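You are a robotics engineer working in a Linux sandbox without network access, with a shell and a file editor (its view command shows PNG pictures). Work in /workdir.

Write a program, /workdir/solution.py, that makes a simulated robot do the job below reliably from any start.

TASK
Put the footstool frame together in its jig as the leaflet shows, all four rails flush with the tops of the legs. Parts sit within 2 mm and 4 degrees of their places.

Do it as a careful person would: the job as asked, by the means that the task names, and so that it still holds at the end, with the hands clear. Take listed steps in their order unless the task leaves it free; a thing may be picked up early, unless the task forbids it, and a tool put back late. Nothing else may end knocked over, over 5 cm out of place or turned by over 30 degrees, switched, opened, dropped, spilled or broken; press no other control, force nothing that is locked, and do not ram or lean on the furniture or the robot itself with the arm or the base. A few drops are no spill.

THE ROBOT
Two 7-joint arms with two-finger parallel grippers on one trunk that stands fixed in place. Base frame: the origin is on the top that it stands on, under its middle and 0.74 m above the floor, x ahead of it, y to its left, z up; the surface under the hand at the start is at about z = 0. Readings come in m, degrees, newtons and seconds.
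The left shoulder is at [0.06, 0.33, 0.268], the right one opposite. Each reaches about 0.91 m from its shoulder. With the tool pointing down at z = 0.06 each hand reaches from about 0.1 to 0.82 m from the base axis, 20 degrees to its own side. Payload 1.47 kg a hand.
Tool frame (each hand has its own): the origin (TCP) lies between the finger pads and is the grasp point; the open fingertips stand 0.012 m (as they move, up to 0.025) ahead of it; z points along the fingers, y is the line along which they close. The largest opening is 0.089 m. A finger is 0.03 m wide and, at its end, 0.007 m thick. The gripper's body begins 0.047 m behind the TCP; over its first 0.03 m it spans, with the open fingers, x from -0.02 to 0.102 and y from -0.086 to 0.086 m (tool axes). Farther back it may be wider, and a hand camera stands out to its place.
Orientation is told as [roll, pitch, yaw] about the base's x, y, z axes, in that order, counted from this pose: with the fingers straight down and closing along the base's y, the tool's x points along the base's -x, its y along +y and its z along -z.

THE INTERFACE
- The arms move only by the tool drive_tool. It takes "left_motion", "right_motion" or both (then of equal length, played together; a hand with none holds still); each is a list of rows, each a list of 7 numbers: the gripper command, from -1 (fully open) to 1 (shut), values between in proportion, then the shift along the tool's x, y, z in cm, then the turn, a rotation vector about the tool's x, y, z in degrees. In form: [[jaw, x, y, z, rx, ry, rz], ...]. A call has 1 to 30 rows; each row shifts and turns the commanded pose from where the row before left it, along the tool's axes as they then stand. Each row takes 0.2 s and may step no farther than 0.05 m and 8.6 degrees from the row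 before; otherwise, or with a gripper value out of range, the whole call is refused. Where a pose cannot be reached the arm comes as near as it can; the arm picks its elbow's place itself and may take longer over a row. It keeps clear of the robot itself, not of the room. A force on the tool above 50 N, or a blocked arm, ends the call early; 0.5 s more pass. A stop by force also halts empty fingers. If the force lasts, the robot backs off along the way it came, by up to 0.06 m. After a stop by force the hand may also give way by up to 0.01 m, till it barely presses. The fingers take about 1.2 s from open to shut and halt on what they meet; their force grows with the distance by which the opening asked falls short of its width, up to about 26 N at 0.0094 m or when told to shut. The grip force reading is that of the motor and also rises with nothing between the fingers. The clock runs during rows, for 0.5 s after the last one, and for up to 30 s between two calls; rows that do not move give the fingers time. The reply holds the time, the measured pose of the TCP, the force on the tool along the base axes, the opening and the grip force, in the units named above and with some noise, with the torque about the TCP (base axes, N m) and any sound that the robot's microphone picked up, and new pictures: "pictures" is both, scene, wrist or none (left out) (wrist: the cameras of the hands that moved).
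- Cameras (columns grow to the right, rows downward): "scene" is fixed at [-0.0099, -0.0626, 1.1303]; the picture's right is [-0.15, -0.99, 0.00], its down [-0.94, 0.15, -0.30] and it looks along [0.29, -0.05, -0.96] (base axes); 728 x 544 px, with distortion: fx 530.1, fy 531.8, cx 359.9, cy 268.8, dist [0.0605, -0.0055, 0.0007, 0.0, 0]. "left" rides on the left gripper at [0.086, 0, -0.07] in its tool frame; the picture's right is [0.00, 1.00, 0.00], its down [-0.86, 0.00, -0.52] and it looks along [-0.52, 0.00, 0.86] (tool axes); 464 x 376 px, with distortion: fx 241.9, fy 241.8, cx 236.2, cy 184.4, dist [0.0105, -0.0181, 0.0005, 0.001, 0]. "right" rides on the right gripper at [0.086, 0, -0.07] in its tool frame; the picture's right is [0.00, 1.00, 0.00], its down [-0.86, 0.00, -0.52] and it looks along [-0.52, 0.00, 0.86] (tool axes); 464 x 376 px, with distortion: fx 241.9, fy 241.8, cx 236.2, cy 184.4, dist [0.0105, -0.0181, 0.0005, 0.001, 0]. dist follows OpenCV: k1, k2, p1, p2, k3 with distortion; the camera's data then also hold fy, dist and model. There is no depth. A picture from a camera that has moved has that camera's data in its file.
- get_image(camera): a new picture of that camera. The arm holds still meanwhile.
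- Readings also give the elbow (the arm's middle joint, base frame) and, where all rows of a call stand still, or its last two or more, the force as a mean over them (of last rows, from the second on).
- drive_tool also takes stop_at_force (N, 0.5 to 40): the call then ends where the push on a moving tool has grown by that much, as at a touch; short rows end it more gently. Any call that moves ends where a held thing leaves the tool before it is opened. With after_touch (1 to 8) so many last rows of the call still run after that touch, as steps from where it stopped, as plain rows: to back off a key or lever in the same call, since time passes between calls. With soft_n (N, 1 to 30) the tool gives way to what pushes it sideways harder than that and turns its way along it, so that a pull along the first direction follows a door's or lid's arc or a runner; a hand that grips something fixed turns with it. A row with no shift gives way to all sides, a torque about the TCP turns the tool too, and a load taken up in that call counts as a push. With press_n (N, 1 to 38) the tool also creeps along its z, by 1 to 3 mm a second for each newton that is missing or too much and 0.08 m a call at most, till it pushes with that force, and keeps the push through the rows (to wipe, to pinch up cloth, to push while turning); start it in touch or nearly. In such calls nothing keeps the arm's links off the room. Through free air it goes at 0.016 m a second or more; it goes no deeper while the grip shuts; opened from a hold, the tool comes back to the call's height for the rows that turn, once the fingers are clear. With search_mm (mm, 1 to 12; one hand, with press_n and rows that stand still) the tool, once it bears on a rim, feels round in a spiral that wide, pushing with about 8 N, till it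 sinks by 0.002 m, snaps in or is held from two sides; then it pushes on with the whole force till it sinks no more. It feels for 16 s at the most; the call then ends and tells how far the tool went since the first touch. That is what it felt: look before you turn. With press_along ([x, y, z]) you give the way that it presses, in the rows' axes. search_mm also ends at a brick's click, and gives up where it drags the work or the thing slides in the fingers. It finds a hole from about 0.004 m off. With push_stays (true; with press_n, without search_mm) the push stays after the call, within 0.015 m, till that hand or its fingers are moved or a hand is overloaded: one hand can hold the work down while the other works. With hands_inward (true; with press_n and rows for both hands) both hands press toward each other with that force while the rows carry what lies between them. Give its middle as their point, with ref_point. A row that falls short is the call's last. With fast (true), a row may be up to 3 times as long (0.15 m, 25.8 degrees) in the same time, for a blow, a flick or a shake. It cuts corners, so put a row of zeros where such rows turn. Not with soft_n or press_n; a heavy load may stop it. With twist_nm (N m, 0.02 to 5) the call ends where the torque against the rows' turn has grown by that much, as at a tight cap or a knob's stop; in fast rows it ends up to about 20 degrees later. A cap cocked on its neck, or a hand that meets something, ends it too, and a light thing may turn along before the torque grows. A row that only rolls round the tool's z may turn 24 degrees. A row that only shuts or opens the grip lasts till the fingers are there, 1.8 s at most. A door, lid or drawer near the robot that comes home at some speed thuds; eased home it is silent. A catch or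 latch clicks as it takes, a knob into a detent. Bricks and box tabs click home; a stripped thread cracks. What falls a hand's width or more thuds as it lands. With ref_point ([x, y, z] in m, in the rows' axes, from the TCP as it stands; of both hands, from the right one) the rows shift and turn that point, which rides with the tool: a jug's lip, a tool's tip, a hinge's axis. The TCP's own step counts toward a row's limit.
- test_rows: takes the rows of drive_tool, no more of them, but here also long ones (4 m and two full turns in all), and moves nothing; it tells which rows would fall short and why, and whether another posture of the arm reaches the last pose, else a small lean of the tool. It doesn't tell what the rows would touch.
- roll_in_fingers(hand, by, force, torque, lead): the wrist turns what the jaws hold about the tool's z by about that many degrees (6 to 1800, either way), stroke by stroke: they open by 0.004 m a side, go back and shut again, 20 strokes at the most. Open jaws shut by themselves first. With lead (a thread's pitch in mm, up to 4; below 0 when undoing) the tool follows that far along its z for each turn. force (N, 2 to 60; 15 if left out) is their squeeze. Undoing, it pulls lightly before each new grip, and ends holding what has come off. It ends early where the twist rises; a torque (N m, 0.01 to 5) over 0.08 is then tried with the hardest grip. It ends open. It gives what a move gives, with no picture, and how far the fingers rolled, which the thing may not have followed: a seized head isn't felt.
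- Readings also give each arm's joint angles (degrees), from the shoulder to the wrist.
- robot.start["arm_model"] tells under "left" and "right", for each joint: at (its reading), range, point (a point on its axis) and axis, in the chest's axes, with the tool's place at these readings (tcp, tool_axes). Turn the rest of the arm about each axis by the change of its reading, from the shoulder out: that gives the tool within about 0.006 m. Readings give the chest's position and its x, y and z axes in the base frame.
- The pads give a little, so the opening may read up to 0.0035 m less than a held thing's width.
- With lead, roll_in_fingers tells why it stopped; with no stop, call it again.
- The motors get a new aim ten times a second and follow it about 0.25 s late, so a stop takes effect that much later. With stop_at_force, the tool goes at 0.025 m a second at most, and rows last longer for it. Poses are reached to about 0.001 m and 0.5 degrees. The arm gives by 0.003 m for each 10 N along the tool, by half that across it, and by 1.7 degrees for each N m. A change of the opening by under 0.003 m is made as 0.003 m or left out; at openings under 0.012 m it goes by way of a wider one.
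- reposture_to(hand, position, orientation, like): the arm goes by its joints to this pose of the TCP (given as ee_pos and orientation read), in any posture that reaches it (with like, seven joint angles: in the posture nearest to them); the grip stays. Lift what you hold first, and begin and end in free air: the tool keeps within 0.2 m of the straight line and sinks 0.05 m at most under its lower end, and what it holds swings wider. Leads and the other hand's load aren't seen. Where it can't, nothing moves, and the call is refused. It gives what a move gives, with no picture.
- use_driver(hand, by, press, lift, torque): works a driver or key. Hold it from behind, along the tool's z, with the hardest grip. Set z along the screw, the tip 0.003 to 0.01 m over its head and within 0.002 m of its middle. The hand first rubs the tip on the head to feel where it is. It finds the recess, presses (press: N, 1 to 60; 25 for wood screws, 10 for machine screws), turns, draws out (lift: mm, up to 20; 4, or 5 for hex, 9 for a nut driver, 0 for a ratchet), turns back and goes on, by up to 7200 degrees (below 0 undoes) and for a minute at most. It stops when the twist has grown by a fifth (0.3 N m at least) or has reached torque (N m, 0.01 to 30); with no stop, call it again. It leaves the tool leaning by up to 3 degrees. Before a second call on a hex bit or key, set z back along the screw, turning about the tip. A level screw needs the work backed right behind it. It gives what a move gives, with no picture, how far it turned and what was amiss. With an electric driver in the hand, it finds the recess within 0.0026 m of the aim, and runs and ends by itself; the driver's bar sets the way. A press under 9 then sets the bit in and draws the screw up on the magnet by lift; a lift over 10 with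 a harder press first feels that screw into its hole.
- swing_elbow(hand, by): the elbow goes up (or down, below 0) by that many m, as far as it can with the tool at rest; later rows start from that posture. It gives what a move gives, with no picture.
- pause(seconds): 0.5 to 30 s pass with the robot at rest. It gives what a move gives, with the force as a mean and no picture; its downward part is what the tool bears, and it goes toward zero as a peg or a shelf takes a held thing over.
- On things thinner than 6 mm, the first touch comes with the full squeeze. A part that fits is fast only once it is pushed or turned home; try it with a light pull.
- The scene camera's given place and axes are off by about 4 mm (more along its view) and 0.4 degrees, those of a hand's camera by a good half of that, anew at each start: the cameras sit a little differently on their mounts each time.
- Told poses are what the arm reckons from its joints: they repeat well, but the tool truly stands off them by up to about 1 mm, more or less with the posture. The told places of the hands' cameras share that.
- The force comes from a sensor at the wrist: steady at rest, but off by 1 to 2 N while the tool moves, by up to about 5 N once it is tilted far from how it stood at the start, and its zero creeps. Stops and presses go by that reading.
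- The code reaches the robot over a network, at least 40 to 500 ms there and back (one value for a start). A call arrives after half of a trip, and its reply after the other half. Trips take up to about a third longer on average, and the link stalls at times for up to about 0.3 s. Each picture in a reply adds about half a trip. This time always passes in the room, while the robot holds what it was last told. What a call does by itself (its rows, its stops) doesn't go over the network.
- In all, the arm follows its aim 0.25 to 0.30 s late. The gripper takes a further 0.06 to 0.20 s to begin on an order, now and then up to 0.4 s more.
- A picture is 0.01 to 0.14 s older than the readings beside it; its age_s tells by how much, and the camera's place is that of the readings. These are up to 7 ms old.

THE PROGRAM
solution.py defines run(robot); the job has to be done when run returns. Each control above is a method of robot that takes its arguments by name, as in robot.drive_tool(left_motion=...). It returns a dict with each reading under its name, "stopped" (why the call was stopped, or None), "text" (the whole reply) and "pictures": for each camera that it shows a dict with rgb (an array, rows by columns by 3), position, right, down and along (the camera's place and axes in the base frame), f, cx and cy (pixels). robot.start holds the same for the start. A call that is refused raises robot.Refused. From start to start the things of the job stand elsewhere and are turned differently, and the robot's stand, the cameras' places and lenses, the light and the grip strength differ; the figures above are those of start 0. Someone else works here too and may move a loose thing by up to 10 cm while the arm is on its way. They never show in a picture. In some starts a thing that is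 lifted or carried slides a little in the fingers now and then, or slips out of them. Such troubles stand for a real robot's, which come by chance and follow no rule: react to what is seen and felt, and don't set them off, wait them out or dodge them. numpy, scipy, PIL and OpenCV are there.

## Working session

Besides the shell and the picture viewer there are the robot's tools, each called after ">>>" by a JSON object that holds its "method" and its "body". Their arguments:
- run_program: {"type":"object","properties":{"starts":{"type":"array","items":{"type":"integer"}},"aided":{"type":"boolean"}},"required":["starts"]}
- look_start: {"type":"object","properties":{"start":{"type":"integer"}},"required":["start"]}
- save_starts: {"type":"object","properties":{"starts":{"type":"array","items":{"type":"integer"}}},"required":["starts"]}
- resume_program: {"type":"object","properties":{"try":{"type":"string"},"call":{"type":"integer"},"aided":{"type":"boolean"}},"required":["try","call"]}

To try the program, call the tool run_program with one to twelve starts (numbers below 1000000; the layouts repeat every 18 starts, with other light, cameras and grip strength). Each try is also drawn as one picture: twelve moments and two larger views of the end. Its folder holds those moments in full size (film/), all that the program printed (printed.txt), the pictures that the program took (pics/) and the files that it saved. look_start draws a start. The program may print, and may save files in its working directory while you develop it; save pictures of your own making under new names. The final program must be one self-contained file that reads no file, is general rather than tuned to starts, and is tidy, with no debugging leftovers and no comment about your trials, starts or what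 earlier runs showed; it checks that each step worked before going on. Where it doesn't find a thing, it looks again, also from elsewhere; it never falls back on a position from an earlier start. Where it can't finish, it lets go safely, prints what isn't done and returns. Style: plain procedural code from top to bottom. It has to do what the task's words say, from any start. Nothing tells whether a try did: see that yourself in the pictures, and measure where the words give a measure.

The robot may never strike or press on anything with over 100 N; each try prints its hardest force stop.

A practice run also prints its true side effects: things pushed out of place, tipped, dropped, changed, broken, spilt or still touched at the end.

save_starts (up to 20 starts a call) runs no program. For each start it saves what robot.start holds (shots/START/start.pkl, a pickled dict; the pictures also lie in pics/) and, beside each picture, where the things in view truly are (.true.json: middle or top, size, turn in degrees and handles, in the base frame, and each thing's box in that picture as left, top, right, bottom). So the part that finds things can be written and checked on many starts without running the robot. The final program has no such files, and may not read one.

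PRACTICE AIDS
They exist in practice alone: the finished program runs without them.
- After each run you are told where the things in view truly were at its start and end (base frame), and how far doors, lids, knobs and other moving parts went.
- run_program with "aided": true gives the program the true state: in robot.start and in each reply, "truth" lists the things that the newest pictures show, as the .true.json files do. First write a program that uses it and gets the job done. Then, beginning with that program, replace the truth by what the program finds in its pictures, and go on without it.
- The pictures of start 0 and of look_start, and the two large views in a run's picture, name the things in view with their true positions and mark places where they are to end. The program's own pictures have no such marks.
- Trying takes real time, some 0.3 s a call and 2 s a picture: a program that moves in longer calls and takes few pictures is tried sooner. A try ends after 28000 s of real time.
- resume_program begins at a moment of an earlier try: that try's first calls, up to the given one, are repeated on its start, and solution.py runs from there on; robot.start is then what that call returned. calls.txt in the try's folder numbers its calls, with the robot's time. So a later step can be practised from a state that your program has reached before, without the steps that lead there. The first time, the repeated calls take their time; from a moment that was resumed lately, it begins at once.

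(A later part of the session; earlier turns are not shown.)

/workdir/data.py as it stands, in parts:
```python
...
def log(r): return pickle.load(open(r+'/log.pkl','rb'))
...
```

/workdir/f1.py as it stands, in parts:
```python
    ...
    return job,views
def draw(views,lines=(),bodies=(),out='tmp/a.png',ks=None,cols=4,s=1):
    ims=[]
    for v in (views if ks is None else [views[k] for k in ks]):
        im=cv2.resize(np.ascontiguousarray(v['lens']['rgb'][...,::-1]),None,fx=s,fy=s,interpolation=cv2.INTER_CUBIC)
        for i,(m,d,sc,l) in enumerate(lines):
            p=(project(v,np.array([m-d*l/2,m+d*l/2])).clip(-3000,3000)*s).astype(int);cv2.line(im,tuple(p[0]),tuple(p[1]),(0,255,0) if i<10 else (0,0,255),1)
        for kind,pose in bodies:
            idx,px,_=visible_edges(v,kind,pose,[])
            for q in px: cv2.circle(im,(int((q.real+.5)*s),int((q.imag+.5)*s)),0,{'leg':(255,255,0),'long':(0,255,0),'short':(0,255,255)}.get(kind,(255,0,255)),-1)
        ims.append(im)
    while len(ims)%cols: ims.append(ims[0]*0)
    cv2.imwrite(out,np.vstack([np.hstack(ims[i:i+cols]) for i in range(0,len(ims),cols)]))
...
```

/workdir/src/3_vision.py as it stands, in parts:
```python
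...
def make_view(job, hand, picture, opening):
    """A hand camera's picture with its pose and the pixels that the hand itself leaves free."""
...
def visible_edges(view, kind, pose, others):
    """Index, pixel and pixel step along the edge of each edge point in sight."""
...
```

View /workdir/runs/014_start1/film.png

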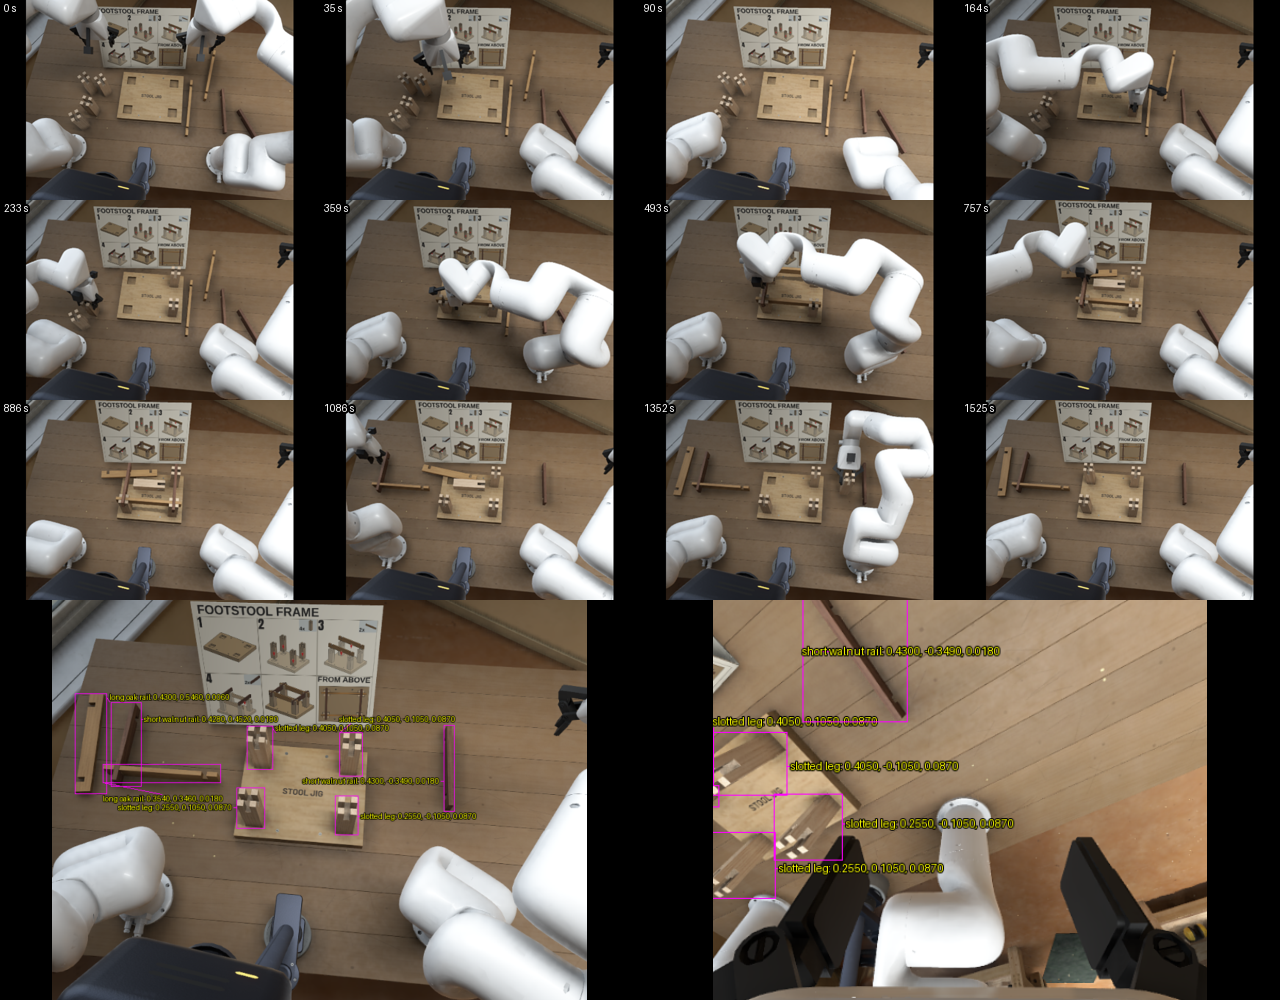

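```bash
cd /workdir && awk -F'[][|]' '$2>=302 && $2<=790' runs/014_start1/printed.txt | grep -v "guess" | cut -c1-250 | sed 's/the force on the tool changed by as much as was asked; the commanded pose now lies on the row.s line, as far along as the tool got/force/' | head -190
```

```text
[302|445] locate [ 0.41  0.03  0.67  0.02 -0.03  0.01] 0.87 303
[302|445] remeasure leg (-74.9 105.1 86.9 | 0.00 -0.01 0.08) 0.92 110
[302|447] MOVE right long (470.2 -278.2 17.7 | -0.01 -0.03 170.75) (-40.0 0.0 12.9 | 180.00 0.00 180.00) 7.0 0.032 []
[310|454] elbow [  0.3 -39.  -17.1 116.8 -10.9 100.7  14.6] [-10.1 -37.4 -11.3 117.   -7.1  99.8   9.4] [0.0011 0.2551]
[310|454] reposture left [-10.1 -37.4 -11.3 117.   -7.1  99.8   9.4]
[318|462] elbow [-18.   -2.4  23.3 123.    1.2  59.   13.9] [-18.   -2.3  23.3 123.    1.2  59.1  13.9] [0.0005 0.0764]
[322|467] recheck short (-0.0 0.0 0.0 | 0.00 0.00 -0.00) 0.0 0
[322|467] recheck long (0.8 0.9 0.1 | 0.00 -0.04 -0.04) 0.91 130
[328|474] recheck long (-0.0 0.2 0.0 | -0.02 0.01 0.02) 0.88 78
[331|478] gripped 0.0119 27.9 (-39.7 0.3 13.3 | 179.97 -0.41 -179.91) 0.93 [0.6 0.4 0.9]
[343|493] elbow [ 13.6 -12.4  46.1 128.6  10.2  60.9 -36.2] [ 13.6 -12.4  46.1 128.6  10.2  61.  -36.2] [0.0005 0.1639]
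[344|497] grip (0.5 -0.0 -0.2 | 0.00 0.74 -0.03) 0.85 slid (0.4 -0.0 0.3 | 0.00 1.06 -0.03) 0.86
[344|497]    grip now (-39.1 0.3 13.6 | 179.96 -1.15 -179.94) 0.85
[344|497] locate [ 0.99 -0.96  0.58 -0.05 -0.02 -0.03] 0.72 276
[344|497] remeasure leg (-74.5 104.7 86.9 | 0.02 0.01 0.50) 0.76 39
[350|504] lower 10.9 -> -0.7 [-0.1  0.4 -1.3] [-0.05, -0.02, -0.03]
[350|504] TAP long 0 (0.4 0.5 38.5 | -0.16 -0.14 0.16) [-0.04, -0.02, 0.01] (0.7 0.6 27.5 | -0.16 -0.24 0.16) False 0.2 [-0.05, -0.02, -0.03]
[353|508] lower 22.9 -> 0.0 [-0.1  0.  -1.3] [0.01, -0.04, -0.02]
[354|511] grip (-0.4 -0.0 1.3 | 0.00 0.10 0.01) 0.89 slid (-0.4 -0.0 1.3 | 0.00 0.10 0.01) 0.89
[354|511]    grip now (-39.5 0.3 15.0 | 179.96 -1.25 -179.94) 0.89
[354|511] remeasure leg (-74.9 105.2 86.9 | 0.00 -0.01 -0.33) 0.22 71
[354|511] remeasure leg (75.0 105.2 87.0 | -0.01 -0.05 89.62) 0.53 19
[354|511] line up (2.5 1.2 -0.7 | -0.16 -0.04 0.06) [-0.1  0.  -1.4]
[357|517] grip (-0.1 0.0 -0.1 | -0.00 -0.31 0.00) 0.81 slid (-0.1 0.0 -0.1 | -0.00 -0.31 0.00) 0.81
[357|517]    grip now (-39.5 0.3 15.0 | 179.96 -1.25 -179.93) 0.8
[357|517] remeasure leg (-75.3 105.1 87.0 | 0.01 -0.03 -0.02) 0.28 66
[357|517] remeasure leg (75.0 105.1 87.0 | -0.00 -0.04 89.71) 0.56 19
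[357|517] line up (0.9 -0.2 -0.1 | -0.16 -0.06 0.12) [ 0.2  0.1 -1.3]
[360|523] grip (-0.1 -0.0 -0.2 | 0.00 -0.31 0.02) 0.74 slid (-0.1 -0.0 -0.2 | 0.00 -0.31 0.02) 0.74
[360|523]    grip now (-39.5 0.3 15.0 | 179.96 -1.25 -179.91) 0.77
[360|523] remeasure leg (-75.3 105.1 87.0 | 0.01 -0.03 0.10) 0.33 66
[360|523] remeasure leg (74.9 105.1 87.0 | -0.01 -0.05 89.66) 0.52 19
[360|523] line up (0.9 -0.2 -0.1 | -0.16 -0.05 0.10) [ 0.2  0.2 -1.2]
[363|529] grip (-0.0 0.1 0.5 | -0.00 0.25 0.00) 0.85 slid (-0.0 0.1 0.5 | -0.00 0.25 0.00) 0.85
[363|529]    grip now (-39.5 0.3 15.0 | 179.96 -1.24 -179.91) 0.86
[363|529] remeasure leg (-75.3 105.2 87.0 | 0.01 -0.03 -0.05) 0.34 66
[363|529] remeasure leg (75.0 105.1 87.0 | -0.00 -0.04 89.69) 0.53 19
[363|529] line up (0.9 -0.2 -0.2 | -0.16 -0.06 0.10) [ 0.2  0.1 -1.2]
[366|535] grip (0.0 -0.0 0.3 | 0.00 0.19 -0.00) 0.83 slid (0.0 -0.0 0.3 | 0.00 0.19 -0.00) 0.83
[366|535]    grip now (-39.5 0.3 15.0 | 179.96 -1.24 -179.92) 0.81
[366|535] remeasure leg (-75.2 105.4 86.9 | -0.02 -0.02 -0.02) 0.29 66
[366|535] remeasure leg (74.9 105.1 87.0 | -0.00 -0.04 89.66) 0.59 19
[366|535] line up (0.9 -0.2 -0.2 | -0.16 -0.06 0.11) [ 0.2  0.2 -1.3]
[367|538] lower 2.0 -> -0.3 [ 0.4  0.3 -1.2] [-0.01, -0.02, 0.03]
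[370|542] not arrived right [0.0035 0.2745] stopped in row 9 (right hand): force
[370|542] lower 7.0 -> 3.4 [ 0.3 -0.1  0.8] [0.17, -0.03, -0.03]
[370|542] PROUD long -0.6
[378|550] locate [ 0.48 -0.6   0.55 -0.01  0.04 -0.08] 0.75 464
[378|550] remeasure leg (-74.6 104.3 86.9 | 0.05 0.00 -0.15) 0.65 66
[378|550] remeasure leg (-75.0 -105.0 87.0 | 0.02 0.03 90.20) 0.96 96
[378|550] remeasure long (-75.2 0.4 144.0 | 0.01 -0.03 -90.06) 0.86 98
[378|551] MOVE right long (291.0 -182.0 18.1 | -0.00 0.01 -2.72) (55.0 -0.0 12.9 | 180.00 0.00 -0.00) 10.2 0.023 []
[386|558] elbow [ -8.6 -33.5  31.7 146.5  18.9  64.1  12.8] [ -2.9 -31.9  26.9 146.8  15.6  63.1  15.8] [0.0004 0.1852]
[389|562] recheck short (0.5 1.2 0.0 | 0.04 -0.02 -0.02) 0.89 134
[389|562] recheck long (-0.2 -0.5 -0.0 | -0.00 0.01 -0.01) 0.88 130
[395|569] recheck long (-0.8 -0.6 -0.2 | 0.00 0.05 0.01) 0.73 88
[398|574] gripped 0.0119 27.5 (-55.8 0.2 13.6 | 179.95 -0.08 0.05) 0.75 [-0.4 -0.2  0.4]
[410|593] elbow [  8.1  12.9  43.5 107.6  -9.9  63.2 -34.6] [  8.1  12.9  43.5 107.6  -9.9  63.1 -34.5] [0.0007 0.2699]
[411|596] grip (0.3 0.0 -0.2 | 0.00 0.25 -0.00) 0.83 slid (0.3 0.0 -0.2 | 0.00 0.25 -0.00) 0.83
[411|596]    grip now (-55.6 0.2 13.6 | 179.95 -0.05 0.05) 0.85
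[411|596] locate [ 0.81 -0.56  0.7   0.08  0.04 -0.02] 0.67 385
[411|596] remeasure leg (75.8 104.7 86.9 | 0.04 -0.06 89.63) 0.79 57
[417|603] lower 10.9 -> 0.3 [ 0.  -0.1 -1.2] [0.05, -0.02, 0.02]
[417|603] TAP long 0 (0.3 0.3 38.5 | 0.08 -0.14 0.00) [0.03, -0.04, 0.01] (0.1 0.2 28.2 | -0.02 -0.14 0.10) False 0.2 [0.05, -0.02, 0.02]
[420|608] lower 23.0 -> 0.2 [-0.3 -0.2 -1. ] [0.06, -0.04, 0.02]
[421|612] grip (-0.4 0.1 0.6 | -0.00 0.05 0.04) 0.74 slid (-0.4 0.1 0.6 | -0.00 0.05 0.04) 0.74
[421|612]    grip now (-55.5 0.3 13.6 | 179.95 -0.03 0.07) 0.79
[421|612] locate [ 0.85 -0.7   0.06  0.01  0.05  0.03] 0.76 253
[421|612] remeasure long (-76.1 0.4 144.2 | 0.00 -0.03 -90.11) 1.0 13
[421|612] remeasure leg (-74.9 104.7 86.9 | 0.04 0.01 0.16) 0.68 29
[421|612] remeasure leg (75.9 104.7 86.9 | 0.02 -0.06 89.65) 0.83 90
[421|612] line up (0.2 -0.1 0.8 | -0.09 -0.18 -0.02) [-0.2 -0.1 -1. ]
[423|614] lower 2.6 -> -0.0 [ 0.   0.3 -1.3] [-0.03, -0.02, 0.03]
[426|618] not arrived right [0.004  0.1141] stopped in row 9 (right hand): force
[426|618] lower 7.0 -> 4.0 [-0.3 -0.2 -0.1] [-0.03, -0.03, 0.04]
[426|618] PROUD long -0.0
[434|626] locate [ 0.54 -0.29  0.52  0.06  0.08  0.03] 0.85 615
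[434|626] remeasure leg (76.0 104.6 86.9 | 0.02 -0.06 89.78) 0.76 99
[434|626] remeasure leg (75.2 -105.0 87.0 | -0.04 0.02 -89.72) 0.95 96
[434|626] remeasure long (75.4 0.3 143.9 | -0.01 0.00 89.83) 0.96 100
[434|627] MOVE right short (288.2 -345.3 18.1 | 0.04 0.00 -177.45) (-28.0 0.0 15.9 | 180.00 15.00 180.00) 6.5 0.032 []
[442|634] elbow [-20.3 -26.   16.8 141.9   4.9  77.8 -10.4] [-20.3 -26.   16.8 141.9   4.9  77.8 -10.4] [0.001  0.3236]
[445|640] recheck short (1.8 0.7 -0.0 | -0.01 -0.00 -0.07) 0.92 83
[445|640] recheck short (0.5 -0.2 -0.1 | -0.01 -0.00 0.11) 0.81 116
[451|647] recheck short (0.1 -0.3 0.2 | -0.01 0.01 -0.09) 0.79 118
[454|652] gripped 0.0119 27.6 (-23.0 0.2 23.1 | 179.79 -14.99 -179.84) 0.8 [-0.1 -0.1 -0.5]
[465|670] elbow [12.8 25.7 46.5 93.4 -6.  76.7 59.6] [20.2 22.9 36.7 93.5 -1.2 76.6 56.2] [0.001  0.2648]
[466|673] grip (-0.0 -0.0 -0.3 | -0.00 -0.27 -0.03) 0.77 slid (-0.1 -0.0 0.1 | -0.00 -0.15 -0.04) 0.85
[466|673]    grip now (-23.1 0.3 23.1 | 179.79 -14.97 -179.89) 0.82
[466|673] locate [ 1.28 -0.13  0.07  0.09  0.07  0.17] 0.8 333
[466|673] remeasure long (75.5 0.2 143.9 | 0.04 0.02 89.86) 0.85 67
[466|673] remeasure leg (75.8 104.8 86.9 | -0.01 -0.05 89.65) 0.92 53
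[472|683] lower 11.0 -> 0.1 [-0.2  0.3 -1.1] [-0.04, 0.0, 0.0]
[472|683] TAP short 0 (-0.2 0.4 39.0 | -0.04 0.16 -0.03) [-0.04, -0.02, 0.01] (-0.2 0.3 28.0 | -0.04 0.16 -0.03) False -0.2 [-0.04, 0.0, 0.0]
[473|685] lower 5.0 -> 0.2 [-0.3  0.  -0.7] [-0.02, -0.06, 0.02]
[475|688] grip (-0.2 -0.0 0.3 | -0.00 0.37 -0.05) 0.84 slid (0.0 -0.0 -0.0 | -0.00 -0.04 -0.06) 0.81
[475|688]    grip now (-23.1 0.3 23.1 | 179.79 -14.96 -179.95) 0.8
[475|688] locate [ 1.29 -0.47  0.28  0.08  0.02  0.15] 0.8 273
[475|688] remeasure long (75.4 -0.0 143.8 | 0.07 0.05 89.86) 0.83 49
[475|688] remeasure leg (75.8 104.8 86.9 | -0.04 -0.05 89.48) 0.92 71
[475|688] line up (-0.3 0.5 -0.2 | -0.08 0.06 0.21) [-0.2  0.  -0.7]
[478|692] not arrived right [0.0067 0.5168] stopped in row 10 (right hand): force
[478|692] lower 19.8 -> 6.7 [-0.3  0.1 -1.9] [0.01, 0.0, -0.01]
[480|696] not arrived right [0.0126 0.1   ] stopped in row 5 (right hand): force
[480|696] lower 12.7 -> 12.6 [ 0.4  0.1 -0.2] [-0.03, 0.2, 0.02]
[480|696] PROUD short 9.6
[492|710] not arrived right [0.0228 0.2152] stopped in row 14 (right hand): force
[492|710] lower 51.0 -> 22.8 [-0.7  0.3  0.5] [-0.03, -0.02, 0.02]
[499|718] not arrived right [0.0155 0.1659] stopped in row 16 (right hand): force
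[499|718] lower 51.0 -> 15.5 [0.  0.3 0.8] [-0.04, -0.01, 0.02]
[506|726] not arrived right [0.0226 0.1766] stopped in row 15 (right hand): force
[506|726] lower 51.0 -> 22.6 [-0.3 -0.9  0.8] [-0.05, 0.0, 0.02]
[511|733] locate [-0.16  0.58 -0.14  0.08  0.04 -0.03] 0.71 365
[511|733] remeasure long (75.4 -0.0 143.8 | 0.07 0.05 89.86) 0.0 0
[511|733] remeasure long (-74.8 0.5 143.9 | -0.01 -0.03 -90.11) 0.59 99
[511|733] remeasure leg (-74.6 104.3 86.9 | 0.08 0.01 -0.00) 0.89 78
[511|733] remeasure leg (75.8 104.6 86.9 | -0.02 -0.06 89.83) 1.0 23
[511|733] remeasure short (0.4 105.4 144.0 | 0.03 0.01 179.92) 0.65 50
[511|733] FAILED
[517|738] elbow [  4.3 -40.3 -19.  116.9 -12.3 101.3  17.1] [ -6.4 -38.3 -13.4 117.   -8.3 100.1  11.6] [0.0011 0.2174]
[517|738] reposture right [ -6.4 -38.3 -13.4 117.   -8.3 100.1  11.6]
[532|753] elbow [  2.2 -36.3  20.9 119.3  15.6  80.4 -14.7] [ 11.9 -34.5  15.1 119.6  10.7  79.2 -10. ] [0.001  0.2979]
[537|759] elbow [ 31.9 -49.2  20.4 125.1  21.1  88.1 -22.7] [ 54.1 -44.9   9.6 126.    9.3  83.9 -10. ] [0.0012 0.2228]
[543|765] elbow [  74.   -25.3  -20.   111.3   -3.6   93.9 -104.3] [  74.   -25.4  -19.9  111.3   -3.6   93.8 -104.3] [0.0006 0.1901]
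[561|783] elbow [  9.9 -41.7 -21.9 116.7 -14.6 102.2  20. ] [-23.8 -36.7  -3.6 117.3  -2.1  99.3   3.1] [0.0007 0.1264]
[572|794] elbow [ -0.8 -36.9  22.7 119.   17.4  81.4 -16.2] [ 10.2 -34.6  16.  119.3  11.9  79.7 -11. ] [0.0003 0.1327]
[577|801] elbow [ 30.5 -49.9  20.9 125.3  22.3  88.1 -23.6] [ 52.  -45.4  10.8 126.1  10.6  83.8 -11.2] [0.0007 0.1446]
[583|811] elbow [  71.6  -24.5  -18.3  110.8   -2.7   94.2 -105.5] [  71.5  -24.5  -18.3  110.8   -2.8   94.1 -105.4] [0.0008 0.1557]
[600|827] elbow [  8.5 -41.2 -21.3 116.6 -14.1 102.   19. ] [  1.6 -39.5 -17.8 116.8 -11.4 101.   15.5] [1.000e-04 1.264e-01]
[600|827] reposture right [  1.6 -39.5 -17.8 116.8 -11.4 101.   15.5]
[602|829] remeasure long (76.4 0.7 144.7 | 0.12 -0.03 90.07) 0.87 1007
[602|829] remeasure long (-74.2 2.1 144.5 | -0.12 0.01 -90.39) 0.86 1082
[602|829] remeasure short (0.7 106.3 144.0 | 0.02 0.03 -179.88) 0.3 637
[602|829] remeasure leg (-74.0 105.5 87.2 | 0.06 0.10 -0.35) 0.83 514
[602|830] remeasure leg (75.6 105.9 87.7 | 0.11 -0.06 89.36) 0.84 614
[602|830] remeasure leg (-75.0 -104.8 87.3 | -0.05 0.01 89.42) 0.86 765
[602|830] remeasure leg (75.7 -104.8 87.7 | -0.20 -0.02 -89.93) 0.86 808
[602|830] remeasure short (0.2 -104.9 144.9 | -0.00 -0.01 0.09) 0.09 620
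[602|830] remeasure short (0.5 106.0 144.0 | 0.00 -0.02 0.15) 0.29 637
[602|834] found short (332.0 105.5 155.4 | -0.25 5.48 0.10) 0.81
[602|834] found short (203.2 -464.7 18.4 | -0.01 -0.01 28.46) 0.8
[602|834] home? leg 1.2 0.3 (1.0 0.5 0.2 | 0.06 0.10 -0.35)
[602|834] home? leg 1.2 0.8 (0.6 0.9 0.7 | 0.11 -0.06 89.36)
[602|834] home? leg 0.3 0.3 (-0.0 0.2 0.3 | -0.05 0.01 89.42)
[602|834] home? leg 1.0 0.7 (0.7 0.2 0.7 | -0.20 -0.02 -89.93)
[602|834] home? long 1.7 0.9 (0.2 -0.6 0.7 | 0.13 -0.06 -0.00)
[602|834] home? long 2.3 0.6 (1.7 -0.3 0.5 | -0.13 0.04 179.94)
[602|836] MOVE left short (332.0 105.5 155.4 | -0.25 5.48 0.10) (0.0 0.0 12.9 | 180.00 0.00 -0.00) 2.2 0.032 ['spot']
[616|847] elbow [ -5.9 -23.5  37.1 131.8  17.7  73.2  22.5] [  3.  -21.4  29.6 132.   14.2  72.1  25.7] [0.0004 0.2202]
[618|849] recheck long (1.7 -1.1 -0.1 | -0.03 -0.01 0.07) 1.0 85
[618|849] recheck short (-1.3 -0.6 -0.1 | -0.02 0.01 0.19) 0.99 90
[624|857] recheck short (0.0 -0.1 0.0 | 0.01 -0.00 -0.13) 0.89 66
[627|862] gripped 0.0119 28.6 (-0.5 0.5 12.7 | -179.98 0.46 -0.14) 0.81 [0.4 0.2 0. ]
[638|884] grip (-0.0 -0.1 -1.1 | -0.00 -0.16 0.01) 0.16 slid (12.0 0.1 -16.1 | 0.00 8.16 0.00) 0.32
[638|884]    grip now (13.3 0.6 -3.4 | 180.00 8.61 -0.14) 0.32
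[642|891] lower 17.4 -> 3.0 [0.5 0.  3.7] [-0.05, 0.42, -0.16]
[644|894] not arrived left [0.0066 0.2796] stopped in row 5 (left hand): force
[644|894] lower 6.4 -> 6.6 [-0.8 -0.1  1. ] [0.0, 0.21, -0.09]
[651|903] recheck short (0.9 0.8 -0.1 | -0.00 -0.01 -2.96) 0.95 90
[651|904] MOVE right long (254.9 -0.1 144.1 | -0.16 0.03 -90.27) (-40.0 0.0 12.9 | 180.00 0.00 180.00) 6.5 0.032 []
[665|917] elbow [ 11.3 -14.8  46.9 126.8  12.4  63.8 -38. ] [ 35.7 -10.9  24.6 127.    5.3  62.8 -32.2] [0.0015 0.2011]
[666|920] recheck long (-0.8 0.7 0.1 | -0.00 -0.03 0.15) 0.82 102
[672|926] recheck long (0.6 0.3 -0.1 | 0.01 -0.00 -0.22) 0.78 61
[675|931] gripped 0.0119 28.0 (-40.1 0.3 13.0 | 179.95 -0.01 -179.91) 0.82 [-1.   0.1 -0.3]
[682|941] elbow [ 35.7  -9.7  25.3 129.    4.8  59.9 -31.9] [ 35.7  -9.7  25.3 129.    4.8  59.9 -31.9] [0.0004 0.0591]
[683|944] grip (0.6 -0.0 -0.9 | 0.00 0.50 -0.03) 0.84 slid (0.5 -0.0 -0.2 | 0.00 1.03 -0.03) 0.85
[683|944]    grip now (-39.4 0.4 12.4 | 179.94 -0.50 -179.94) 0.84
[683|944] locate [ 1.07 -0.08  0.35  0.1  -0.06 -0.07] 0.56 329
[683|944] remeasure leg (-74.0 105.2 87.1 | 0.08 0.09 -0.43) 0.78 40
[689|952] lower 11.0 -> -0.0 [-0.3  0.  -1.1] [0.01, -0.04, 0.03]
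[689|952] TAP long 0 (-0.0 1.0 38.9 | 0.27 0.08 0.07) [0.0, -0.06, 0.01] (-0.3 0.1 27.9 | 0.27 0.08 0.07) False -0.2 [0.01, -0.04, 0.03]
[692|957] lower 23.0 -> 0.5 [-0.4  0.1 -0.9] [-0.01, -0.07, 0.03]
[693|961] grip (-0.5 -0.0 1.0 | 0.00 -0.36 0.01) 0.83 slid (-1.3 0.0 -5.8 | -0.00 -8.39 -0.00) 0.7
[693|961]    grip now (-40.0 0.3 13.2 | 179.94 -0.14 -179.93) 0.83
[693|961] remeasure long (76.2 0.7 144.7 | 0.12 -0.03 90.06) 0.27 11
[693|961] remeasure leg (-73.9 105.9 87.2 | 0.04 0.10 -0.30) 0.32 70
[693|961] remeasure leg (75.6 106.1 87.7 | 0.11 -0.06 89.25) 0.14 20
[693|961] line up (1.9 0.3 0.0 | 0.44 -0.15 0.02) [-0.5 -0.1 -1. ]
[696|966] grip (0.1 0.0 0.4 | 0.00 0.52 0.00) 0.8 slid (0.1 0.0 0.4 | 0.00 0.52 0.00) 0.8
[696|966]    grip now (-40.0 0.4 13.2 | 179.94 -0.15 -179.92) 0.85
[696|966] remeasure long (76.5 0.7 144.7 | 0.12 -0.03 90.08) 0.28 10
[696|966] remeasure leg (-73.8 105.2 87.2 | 0.07 0.10 -0.12) 0.33 67
[696|966] remeasure leg (75.5 105.7 87.7 | 0.11 -0.05 89.50) 0.3 20
[696|966] line up (0.4 0.4 0.6 | -0.05 -0.14 0.00) [-0.4  0.1 -1.2]
[699|972] grip (-0.0 -0.0 0.5 | 0.00 0.43 0.01) 0.84 slid (-0.8 -0.0 -5.1 | -0.00 -6.68 0.01) 0.79
[699|972]    grip now (-40.1 0.4 13.2 | 179.94 -0.15 -179.92) 0.79
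[699|972] remeasure long (76.4 0.7 144.7 | 0.12 -0.03 90.07) 0.2 10
[699|972] remeasure leg (-73.8 105.4 87.2 | 0.06 0.10 -0.21) 0.35 67
[699|972] remeasure leg (75.6 105.7 87.7 | 0.11 -0.06 89.48) 0.43 20
[699|972] line up (0.5 0.4 0.3 | -0.05 -0.14 -0.00) [-0.4  0.1 -1.1]
```

```bash
cd /workdir && grep -E "MOVE|FAILED|DROPPED|found|PROUD|no route|left the|out of reach|CAP" runs/014_start5/printed.txt | cut -c1-170 | head -100
```

```text
[108|144] found long (384.4 -333.4 19.0 | 0.02 0.03 175.89) 0.85
[108|144] found leg (139.8 -29.3 75.3 | 0.02 -0.01 173.34) 0.82
[108|144] found long (201.8 -217.3 17.6 | -0.00 -0.01 -91.11) 0.81
[108|144] found leg (414.3 74.3 75.5 | -0.03 -0.01 28.47) 0.81
[108|144] found leg (319.9 141.7 75.4 | -0.01 -0.00 81.33) 0.8
[108|144] found leg (392.8 214.2 75.5 | -0.00 0.01 5.32) 0.78
[108|144] found short (372.8 -480.6 18.2 | -0.00 0.00 -65.14) 0.7
[229|299] found long (384.5 -333.3 18.6 | 0.03 0.04 175.92) 0.87
[229|299] found long (201.8 -217.1 17.6 | -0.01 -0.03 -91.14) 0.84
[229|299] found leg (139.9 -29.4 75.2 | 0.04 0.01 83.21) 0.83
[229|299] found leg (319.9 141.7 75.4 | -0.01 -0.00 81.41) 0.82
[229|299] found leg (414.3 74.3 75.2 | 0.03 -0.01 -151.73) 0.81
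[229|299] found leg (392.8 214.2 75.3 | 0.00 0.02 5.01) 0.79
[229|299] found short (372.9 -480.7 18.1 | -0.00 0.00 114.84) 0.77
[229|306] found short (155.4 -552.4 18.1 | -0.01 0.01 -83.18) 0.7
[229|311] MOVE right leg (414.3 74.3 75.2 | 0.03 -0.01 -151.73) (0.0 0.0 50.0 | 180.00 0.00 180.00) 4.0 0.06 []
[334|435] PROUD leg -0.0
[343|445] MOVE left leg (139.9 -29.4 75.2 | 0.04 0.01 83.21) (0.0 0.0 50.0 | 180.00 0.00 -90.00) 4.4 0.06 []
[395|507] PROUD leg 0.4
[405|518] MOVE right leg (319.8 141.5 75.2 | 0.03 -0.03 81.53) (0.0 0.0 50.0 | 180.00 0.00 -0.00) 4.7 0.06 []
[464|585] PROUD leg 0.3
[473|596] MOVE left leg (393.1 214.4 75.0 | -0.00 0.09 5.13) (0.0 0.0 50.0 | 180.00 0.00 -0.00) 6.7 0.06 []
[523|658] PROUD leg 0.3
[532|668] MOVE right long (384.5 -333.3 18.6 | 0.03 0.04 175.92) (-55.0 0.0 15.9 | 180.00 15.00 180.00) 9.0 0.032 []
[602|758] PROUD long -1.4
[612|769] MOVE right long (201.8 -217.1 17.6 | -0.01 -0.03 -91.14) (117.0 0.0 16.2 | 180.00 -45.00 180.00) 12.1 0.032 ['spot']
[625|778] out of reach right right hand would fall short: row 1 (row 1: the arm would meet the robot's body; short by 0.012 m and 0.0 degrees; no clear posture reaches th
[625|778] FAILED
[625|781] MOVE right long (201.8 -217.1 17.6 | -0.01 -0.03 -91.14) (117.0 -0.0 37.7 | 180.00 45.00 -0.00) 12.6 0.032 ['spot']
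[641|795] out of reach right right hand would fall short: row 1 (row 1: the arm would meet the robot's body; short by 0.006 m and 0.0 degrees; no clear posture reaches th
[641|795] FAILED
[641|799] MOVE right long (201.8 -217.1 17.6 | -0.01 -0.03 -91.14) (117.0 0.0 37.7 | 180.00 -45.00 180.00) 13.3 0.032 ['spot']
[657|812] out of reach right right hand would fall short: row 1 (row 1: the arm would meet the robot's body; short by 0.005 m and 0.0 degrees; no clear posture reaches th
[657|812] FAILED
[657|847] MOVE left leg (255.9 -255.0 86.8 | -0.03 0.00 -0.10) (0.0 0.0 50.0 | 180.00 0.00 -90.00) 2.7 0.06 ['spot']
[745|939] MOVE left leg (330.7 150.0 74.9 | -0.06 -0.00 45.06) (0.0 0.0 50.0 | 180.00 0.00 -90.00) 6.6 0.06 []
[785|986] PROUD leg 0.1
[795|1033] MOVE left leg (256.1 -255.0 86.7 | -0.02 -0.01 -0.13) (0.0 0.0 50.0 | 180.00 0.00 -90.00) 2.7 0.06 ['spot']
[870|1107] MOVE left leg (331.3 149.7 74.9 | -0.04 -0.01 45.47) (0.0 0.0 50.0 | 180.00 0.00 -90.00) 6.6 0.06 []
[920|1178] PROUD leg -0.0
[930|1226] MOVE left leg (255.8 -254.9 86.7 | -0.02 0.00 -0.25) (0.0 0.0 50.0 | 180.00 0.00 -90.00) 2.7 0.06 ['spot']
[1004|1293] FAILED
[1104|1411] found leg (350.0 129.9 20.4 | -90.01 -0.02 45.92) 0.82
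[1104|1411] found long (201.9 -217.1 17.4 | -0.00 -0.01 -91.10) 0.79
[1104|1411] found short (373.1 -480.8 17.9 | 0.00 0.00 114.81) 0.69
[1215|1556] found leg (350.0 129.9 20.5 | -90.02 -0.03 45.94) 0.84
[1215|1556] found long (201.9 -216.9 17.7 | -0.01 -0.02 -91.14) 0.83
[1215|1556] found short (154.7 -552.5 17.2 | -2.13 0.85 -83.43) 0.75
[1215|1556] found short (373.2 -481.1 17.9 | -0.00 0.00 -65.16) 0.75
[1215|1558] MOVE right long (406.2 -149.6 144.6 | 0.00 0.04 90.00) (0.0 0.0 12.9 | 180.00 0.00 -0.00) 2.4 0.032 ['spot']
[1299|1650] MOVE right leg (350.0 129.9 20.5 | -90.02 -0.03 45.94) (0.0 -18.3 0.0 | 180.00 -60.00 90.00) 5.1 0.06 ['spot']
[1356|1708] MOVE left leg (230.8 150.0 74.9 | -0.01 0.11 89.71) (0.0 0.0 50.0 | 180.00 0.00 -90.00) 7.4 0.06 []
[1422|1789] PROUD leg 0.2
[1431|1801] MOVE right long (530.0 -549.6 18.1 | 0.00 0.00 -89.93) (40.0 -0.0 12.9 | 180.00 0.00 -0.00) 8.1 0.032 []
[1495|1882] PROUD long 0.3
[1504|1925] MOVE left leg (256.1 -254.5 86.8 | -0.05 -0.01 0.05) (0.0 0.0 50.0 | 180.00 0.00 -90.00) 2.7 0.06 ['spot']
[1591|2010] FAILED
[1688|2122] found leg (371.0 106.4 20.4 | -99.17 89.98 34.40) 0.83
[1688|2122] found long (201.8 -217.0 17.5 | -0.01 -0.01 -91.13) 0.81
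[1688|2122] found short (372.9 -480.7 18.1 | 0.00 0.01 114.81) 0.72
[1688|2125] found short (155.5 -552.6 18.1 | -0.01 0.00 -83.10) 0.66
[1688|2125] CAP
```

View /workdir/runs/014_start5/film.png

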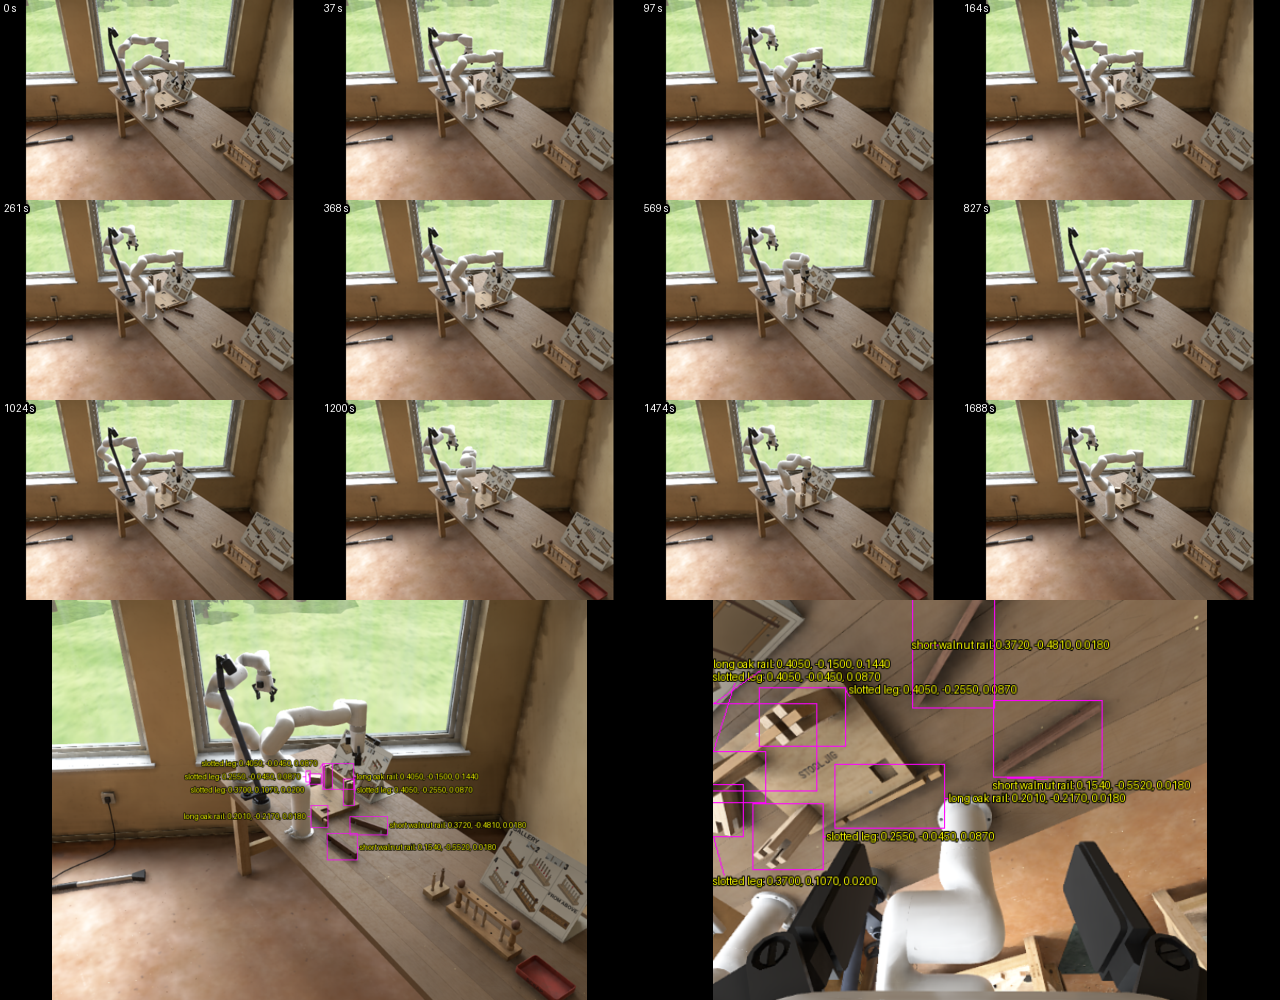

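```bash
cd /workdir && awk -F'[][|]' '($2>=657 && $2<=746) || ($2>=930 && $2<=1005) || ($2>=1504 && $2<=1592)' runs/014_start5/printed.txt | grep -v "guess" | cut -c1-200 | sed 's/the force on the tool changed by as much as was asked; the commanded pose now lies on the row.s line, as far along as the tool got/force/' ; cat lib.py data.py mont.py; cat d4.py | head -40; ls runs/014_start5; grep -h PROUD runs/01[234]*/printed.txt | awk '{print $3, $4}' | sort | awk '{a[$1]=a[$1]" "$2} END {for (k in a) print k, a[k]}'
```

```text
[657|812] out of reach right right hand would fall short: row 1 (row 1: the arm would meet the robot's body; short by 0.005 m and 0.0 degrees; no clear posture reaches the last pose from here; it does
[657|812] FAILED
[657|847] MOVE left leg (255.9 -255.0 86.8 | -0.03 0.00 -0.10) (0.0 0.0 50.0 | 180.00 0.00 -90.00) 2.7 0.06 ['spot']
[695|876] elbow [-80.3 -44.4  26.6 116.   18.8 104.4 -25.5] [-38.2 -36.6   4.9 117.    2.8  99.4  -3.7] [0.0002 0.1503]
[705|885] elbow [ 34.5  42.6  56.8  77.3 -35.3  78.8   0.6] [ 50.7  32.8  29.2  78.8 -16.1  72.9  -9.6] [0.0022 0.3919]
[707|887] recheck long (-1.0 -0.3 -0.1 | -0.01 -0.01 -0.12) 0.95 148
[707|888] recheck leg (-1.0 1.4 -0.2 | -0.01 -0.01 0.05) 0.89 114
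[715|894] recheck leg (-0.1 0.5 0.4 | -0.02 -0.05 0.31) 0.81 128
[719|900] gripped 0.04 27.8 (0.9 0.8 47.7 | 179.88 0.37 -90.25) 0.76 [2.1 1.  0. ]
[730|922] grip (-0.1 -0.1 0.2 | 0.04 0.50 -0.01) 0.77 slid (-0.1 -0.1 0.2 | 0.04 0.50 -0.01) 0.77
[730|922]    grip now (1.0 0.7 47.7 | 179.84 0.41 -90.27) 0.64
[735|928] lower 16.9 -> -0.7 [-0.2  0.3 -1.5] [-0.03, -0.02, -0.02]
[737|930] not arrived left [0.0047 0.1519] stopped in row 7 (left hand): the force on the tool changed by as much as was asked; the commanded pose now lies on the row's line, as far along as the tool 
[737|930] lower 6.9 -> 4.7 [-0.1  0.   0.4] [0.04, 0.03, -0.01]
[745|938] recheck leg (0.6 -0.4 -0.1 | -0.06 -0.00 0.06) 0.88 134
[745|939] MOVE left leg (330.7 150.0 74.9 | -0.06 -0.00 45.06) (0.0 0.0 50.0 | 180.00 0.00 -90.00) 6.6 0.06 []
[930|1187] locate [ 1.02 -0.69  0.5  -0.06 -0.09  0.02] 0.83 492
[930|1187] remeasure leg (-75.3 -104.8 86.8 | 0.01 0.01 -0.27) 0.86 120
[930|1226] MOVE left leg (255.8 -254.9 86.7 | -0.02 0.00 -0.25) (0.0 0.0 50.0 | 180.00 0.00 -90.00) 2.7 0.06 ['spot']
[965|1245] elbow [ 55.4  31.6  22.2  78.8 -11.9  71.8 -12. ] [ 55.4  31.6  22.2  78.8 -11.9  71.8 -12. ] [0.0004 0.1533]
[966|1248] recheck long (-0.1 -0.0 -0.0 | -0.00 -0.01 0.02) 0.89 144
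[966|1248] recheck leg (-0.7 1.3 -0.3 | -0.01 -0.02 -0.08) 0.93 116
[974|1255] recheck leg (-0.1 0.5 0.4 | -0.00 -0.05 0.08) 0.79 128
[978|1261] gripped 0.04 27.7 (0.9 0.8 48.8 | 179.81 0.27 -89.86) 0.82 [-0.1  0.6 -0.2]
[990|1279] grip (1.2 -0.1 -0.6 | -0.00 0.82 -0.00) 0.19 slid (-1.1 -0.1 15.7 | 0.01 -6.91 -0.02) 0.24
[990|1279]    grip now (-6.1 0.7 64.3 | -173.28 0.26 -89.84) 0.24
[995|1283] not arrived left [0.0026 0.1304] stopped in row 9 (left hand): the force on the tool changed by as much as was asked; the commanded pose now lies on the row's line, as far along as the tool
[995|1283] lower 17.1 -> 2.6 [-0.3  0.5 -1.6] [-0.04, -0.01, -0.01]
[996|1285] not arrived left [0.0082 0.1335] stopped in row 4 (left hand): the force on the tool changed by as much as was asked; the commanded pose now lies on the row's line, as far along as the tool
[996|1285] lower 8.4 -> 8.2 [-0.4  0.5  0.2] [-0.14, -0.07, -0.02]
[1004|1293] recheck leg (-0.8 0.3 0.0 | -0.00 0.00 -0.10) 0.08 135
[1004|1293] FAILED
[1504|1890] locate [-0.56 -0.55  0.48 -0.01  0.01 -0.  ] 0.84 530
[1504|1890] remeasure leg (74.9 -104.5 87.3 | 0.00 -0.09 179.62) 0.91 96
[1504|1890] remeasure leg (75.4 104.9 87.2 | -0.07 0.02 -0.35) 0.74 70
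[1504|1890] remeasure long (75.3 -0.3 144.0 | 0.02 0.01 89.88) 0.9 104
[1504|1925] MOVE left leg (256.1 -254.5 86.8 | -0.05 -0.01 0.05) (0.0 0.0 50.0 | 180.00 0.00 -90.00) 2.7 0.06 ['spot']
[1540|1950] reposture right [-45.5 -37.1   8.8 117.1   5.5  99.6  -7.5]
[1551|1959] elbow [ 34.1  42.2  56.5  77.5 -34.5  78.3   0.2] [ 50.3  32.6  29.2  78.9 -15.8  72.5  -9.6] [0.0007 0.0695]
[1553|1962] recheck long (-0.6 -0.5 -0.0 | -0.00 -0.01 -0.15) 0.9 137
[1553|1962] recheck leg (-0.5 1.2 -0.3 | -0.00 -0.02 -0.08) 0.89 119
[1560|1970] recheck leg (0.0 0.6 0.3 | 0.00 -0.05 -0.02) 0.8 129
[1565|1976] gripped 0.04 26.9 (-0.3 0.7 49.4 | -179.65 0.40 -89.85) 0.74 [ 0.4 -0.2  0.2]
[1576|1993] grip (0.7 -0.3 0.2 | -0.01 1.08 -0.02) 0.11 slid (11.6 -0.1 15.8 | 0.00 -5.62 -0.01) 0.15
[1576|1993]    grip now (1.4 0.3 49.6 | 179.27 0.40 -89.87) 0.11
[1581|1999] lower 17.0 -> -0.0 [-0.7  0.   0.6] [0.0, -0.08, -0.03]
[1584|2002] lower 7.0 -> -0.0 [-0.1  0.1  0.3] [-0.03, 0.04, -0.03]
[1591|2010] recheck leg (-1.5 2.2 0.0 | -0.01 -0.00 -0.13) 0.06 139
[1591|2010] FAILED
import os
os.environ['OMP_NUM_THREADS']=os.environ['OPENBLAS_NUM_THREADS']='1'
for f in ('0_dev','1_base','2_arm','3_vision','4_plan','5_task'):
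    if os.path.exists(f'/workdir/src/{f}.py'): exec(compile(open(f'/workdir/src/{f}.py').read(),f,'exec'))
from data import *
import pickle,glob,json,numpy as np
np.set_printoptions(precision=3,suppress=True,linewidth=170)
RUNS=sorted(glob.glob('runs/00[678]_start*'),key=lambda r:int(r.split('start')[1])%18)
NAME={'slotted leg':'leg','long oak rail':'long','short walnut rail':'short','footstool leaflet':'leaflet'}
def truth(k):
    T=[]
    for f in glob.glob(f'shots/{k%18}/pics/*.true.json'):
        for t in json.load(open(f))['things']:
            if t['name'] in NAME and not any(np.allclose(t['centre'],u[1],atol=.003) for u in T): T.append((NAME[t['name']],np.array(t['centre']),t['yaw']))
    if k%18==15 and sum(t[0]=='short' for t in T)<2: T.append(('short',np.array([0.196,-0.224,0.018]),-19.))
    return T
def log(r): return pickle.load(open(r+'/log.pkl','rb'))
def num(r): return int(r.split('start')[1])
import sys,cv2,numpy as np
def mont(files,out,cols=3,s=1.0):
    ims=[]
    for f in files:
        im=cv2.imread(f)
        im=cv2.resize(im,None,fx=s,fy=s,interpolation=cv2.INTER_CUBIC)
        cv2.putText(im,'/'.join(f.split('/')[-3::2]),(5,15),0,0.5,(0,255,255),1); ims.append(im)
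    H=max(i.shape[0] for i in ims);W=max(i.shape[1] for i in ims)
    rows=-(-len(ims)//cols)
    M=np.zeros((rows*H,cols*W,3),np.uint8)
    for k,im in enumerate(ims): M[k//cols*H:k//cols*H+im.shape[0],k%cols*W:k%cols*W+im.shape[1]]=im
    cv2.imwrite(out,M)
if __name__=='__main__':
    mont(sys.argv[4:],sys.argv[1],int(sys.argv[2]),float(sys.argv[3]))
exec(open('p1.py').read().split("if __name__")[0])
job=load_job(17)
for kind in ('leg',):
    for p,s in zip(parts_in(job,'loose',kind),seats(job,kind)): p['pose']=s;p['state']='seated'
p=parts_in(job,'loose','long')[0];p['pose']=seats(job,'long')[0];p['state']='seated'
m=next(possible_moves(job,'long'));p=m['part'];g=m['grasp'];h=m['hand'];seat=best_seat(job,h,p,g)[0]
print(show(p['pose']),show(seat),show(g))
p['state']='held';p['grip']=inv(g);job['load'][h]=p
j=with_hand_at(job,h,joints_of(job,h),0.012);start=raised(p['pose']@g,0.02);goal=raised(seat,0.056)@g
pts=riders(j,h);print(room_for_points(j,h,[start,goal],pts,[p]))
for w in ways_across(j,h,start,goal,pts):
    path=polyline([start]+list(w)+[goal]);r=room_for_points(j,h,path,pts,[p]);k=r.argmin()
    print(len(path),k,round(r[k],4),show(path[k]@p['grip']),show(w[0]@p['grip']))
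calls.txt
film
film.png
log.pkl
pics
printed.txt
solution.py
leg  -0.0 -0.0 -0.1 -0.3 0.0 0.1 0.1 0.1 0.2 0.2 0.2 0.2 0.2 0.2 0.2 0.3 0.3 0.3 0.3 0.4 0.4 0.5 0.5 0.5 0.7 0.8 1.0 1.2
short  -0.2 -0.3 -4.2 0.1 0.4 0.6 16.1 18.9 9.6
long  -0.0 -0.2 -0.6 -0.6 -0.6 -1.0 -1.0 -1.2 -1.4 0.3 0.5 0.6
```

```bash
cd /workdir && cat > g1.py <<'EOF'
from lib import *
import sys
def view_of(e):
    return make_view(e['job'],e['hand'],e['picture'],e['opening'])
def draw_on(im,view,kind,pose,col,s=2,others=()):
    idx,px,_=visible_edges(view,kind,pose,list(others))
    for p in px: cv2.circle(im,(int((p.real+.5)*s),int((p.imag+.5)*s)),1,col,-1)
def big(e,s=2): return cv2.resize(e['picture']['rgb'][...,::-1].copy(),None,fx=s,fy=s,interpolation=cv2.INTER_CUBIC)
def sheet(ims,cols,out):
    H,W=ims[0].shape[:2];M=np.zeros((-(-len(ims)//cols)*H,cols*W,3),np.uint8)
    for k,im in enumerate(ims): M[k//cols*H:k//cols*H+H,k%cols*W:k%cols*W+W]=im
    cv2.imwrite(out,M)
if __name__=='__main__':
    ims=[]
    for a in sys.argv[1:]:
        r,ts=a.split(':');L=log('runs/'+r)
        for t in map(float,ts.split(',')):
            e=min(L,key=lambda e:abs(e['reading']['t']-t));v=view_of(e);im=big(e,1.5)
            ld=e['job']['load'][e['hand']]
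            if ld is not None: draw_on(im,v,ld['kind'],v['tool']@ld['grip'],(0,255,0),1.5)
            cv2.putText(im,'%s %.0f %s'%(r,e['reading']['t'],e['tag']),(5,20),0,0.6,(0,255,255),2);ims.append(im)
    sheet(ims,min(2,len(ims)),'tmp/a.png')
EOF
python g1.py 014_start5:978,990,1576 014_start1:638
```

```text
(no output)
```

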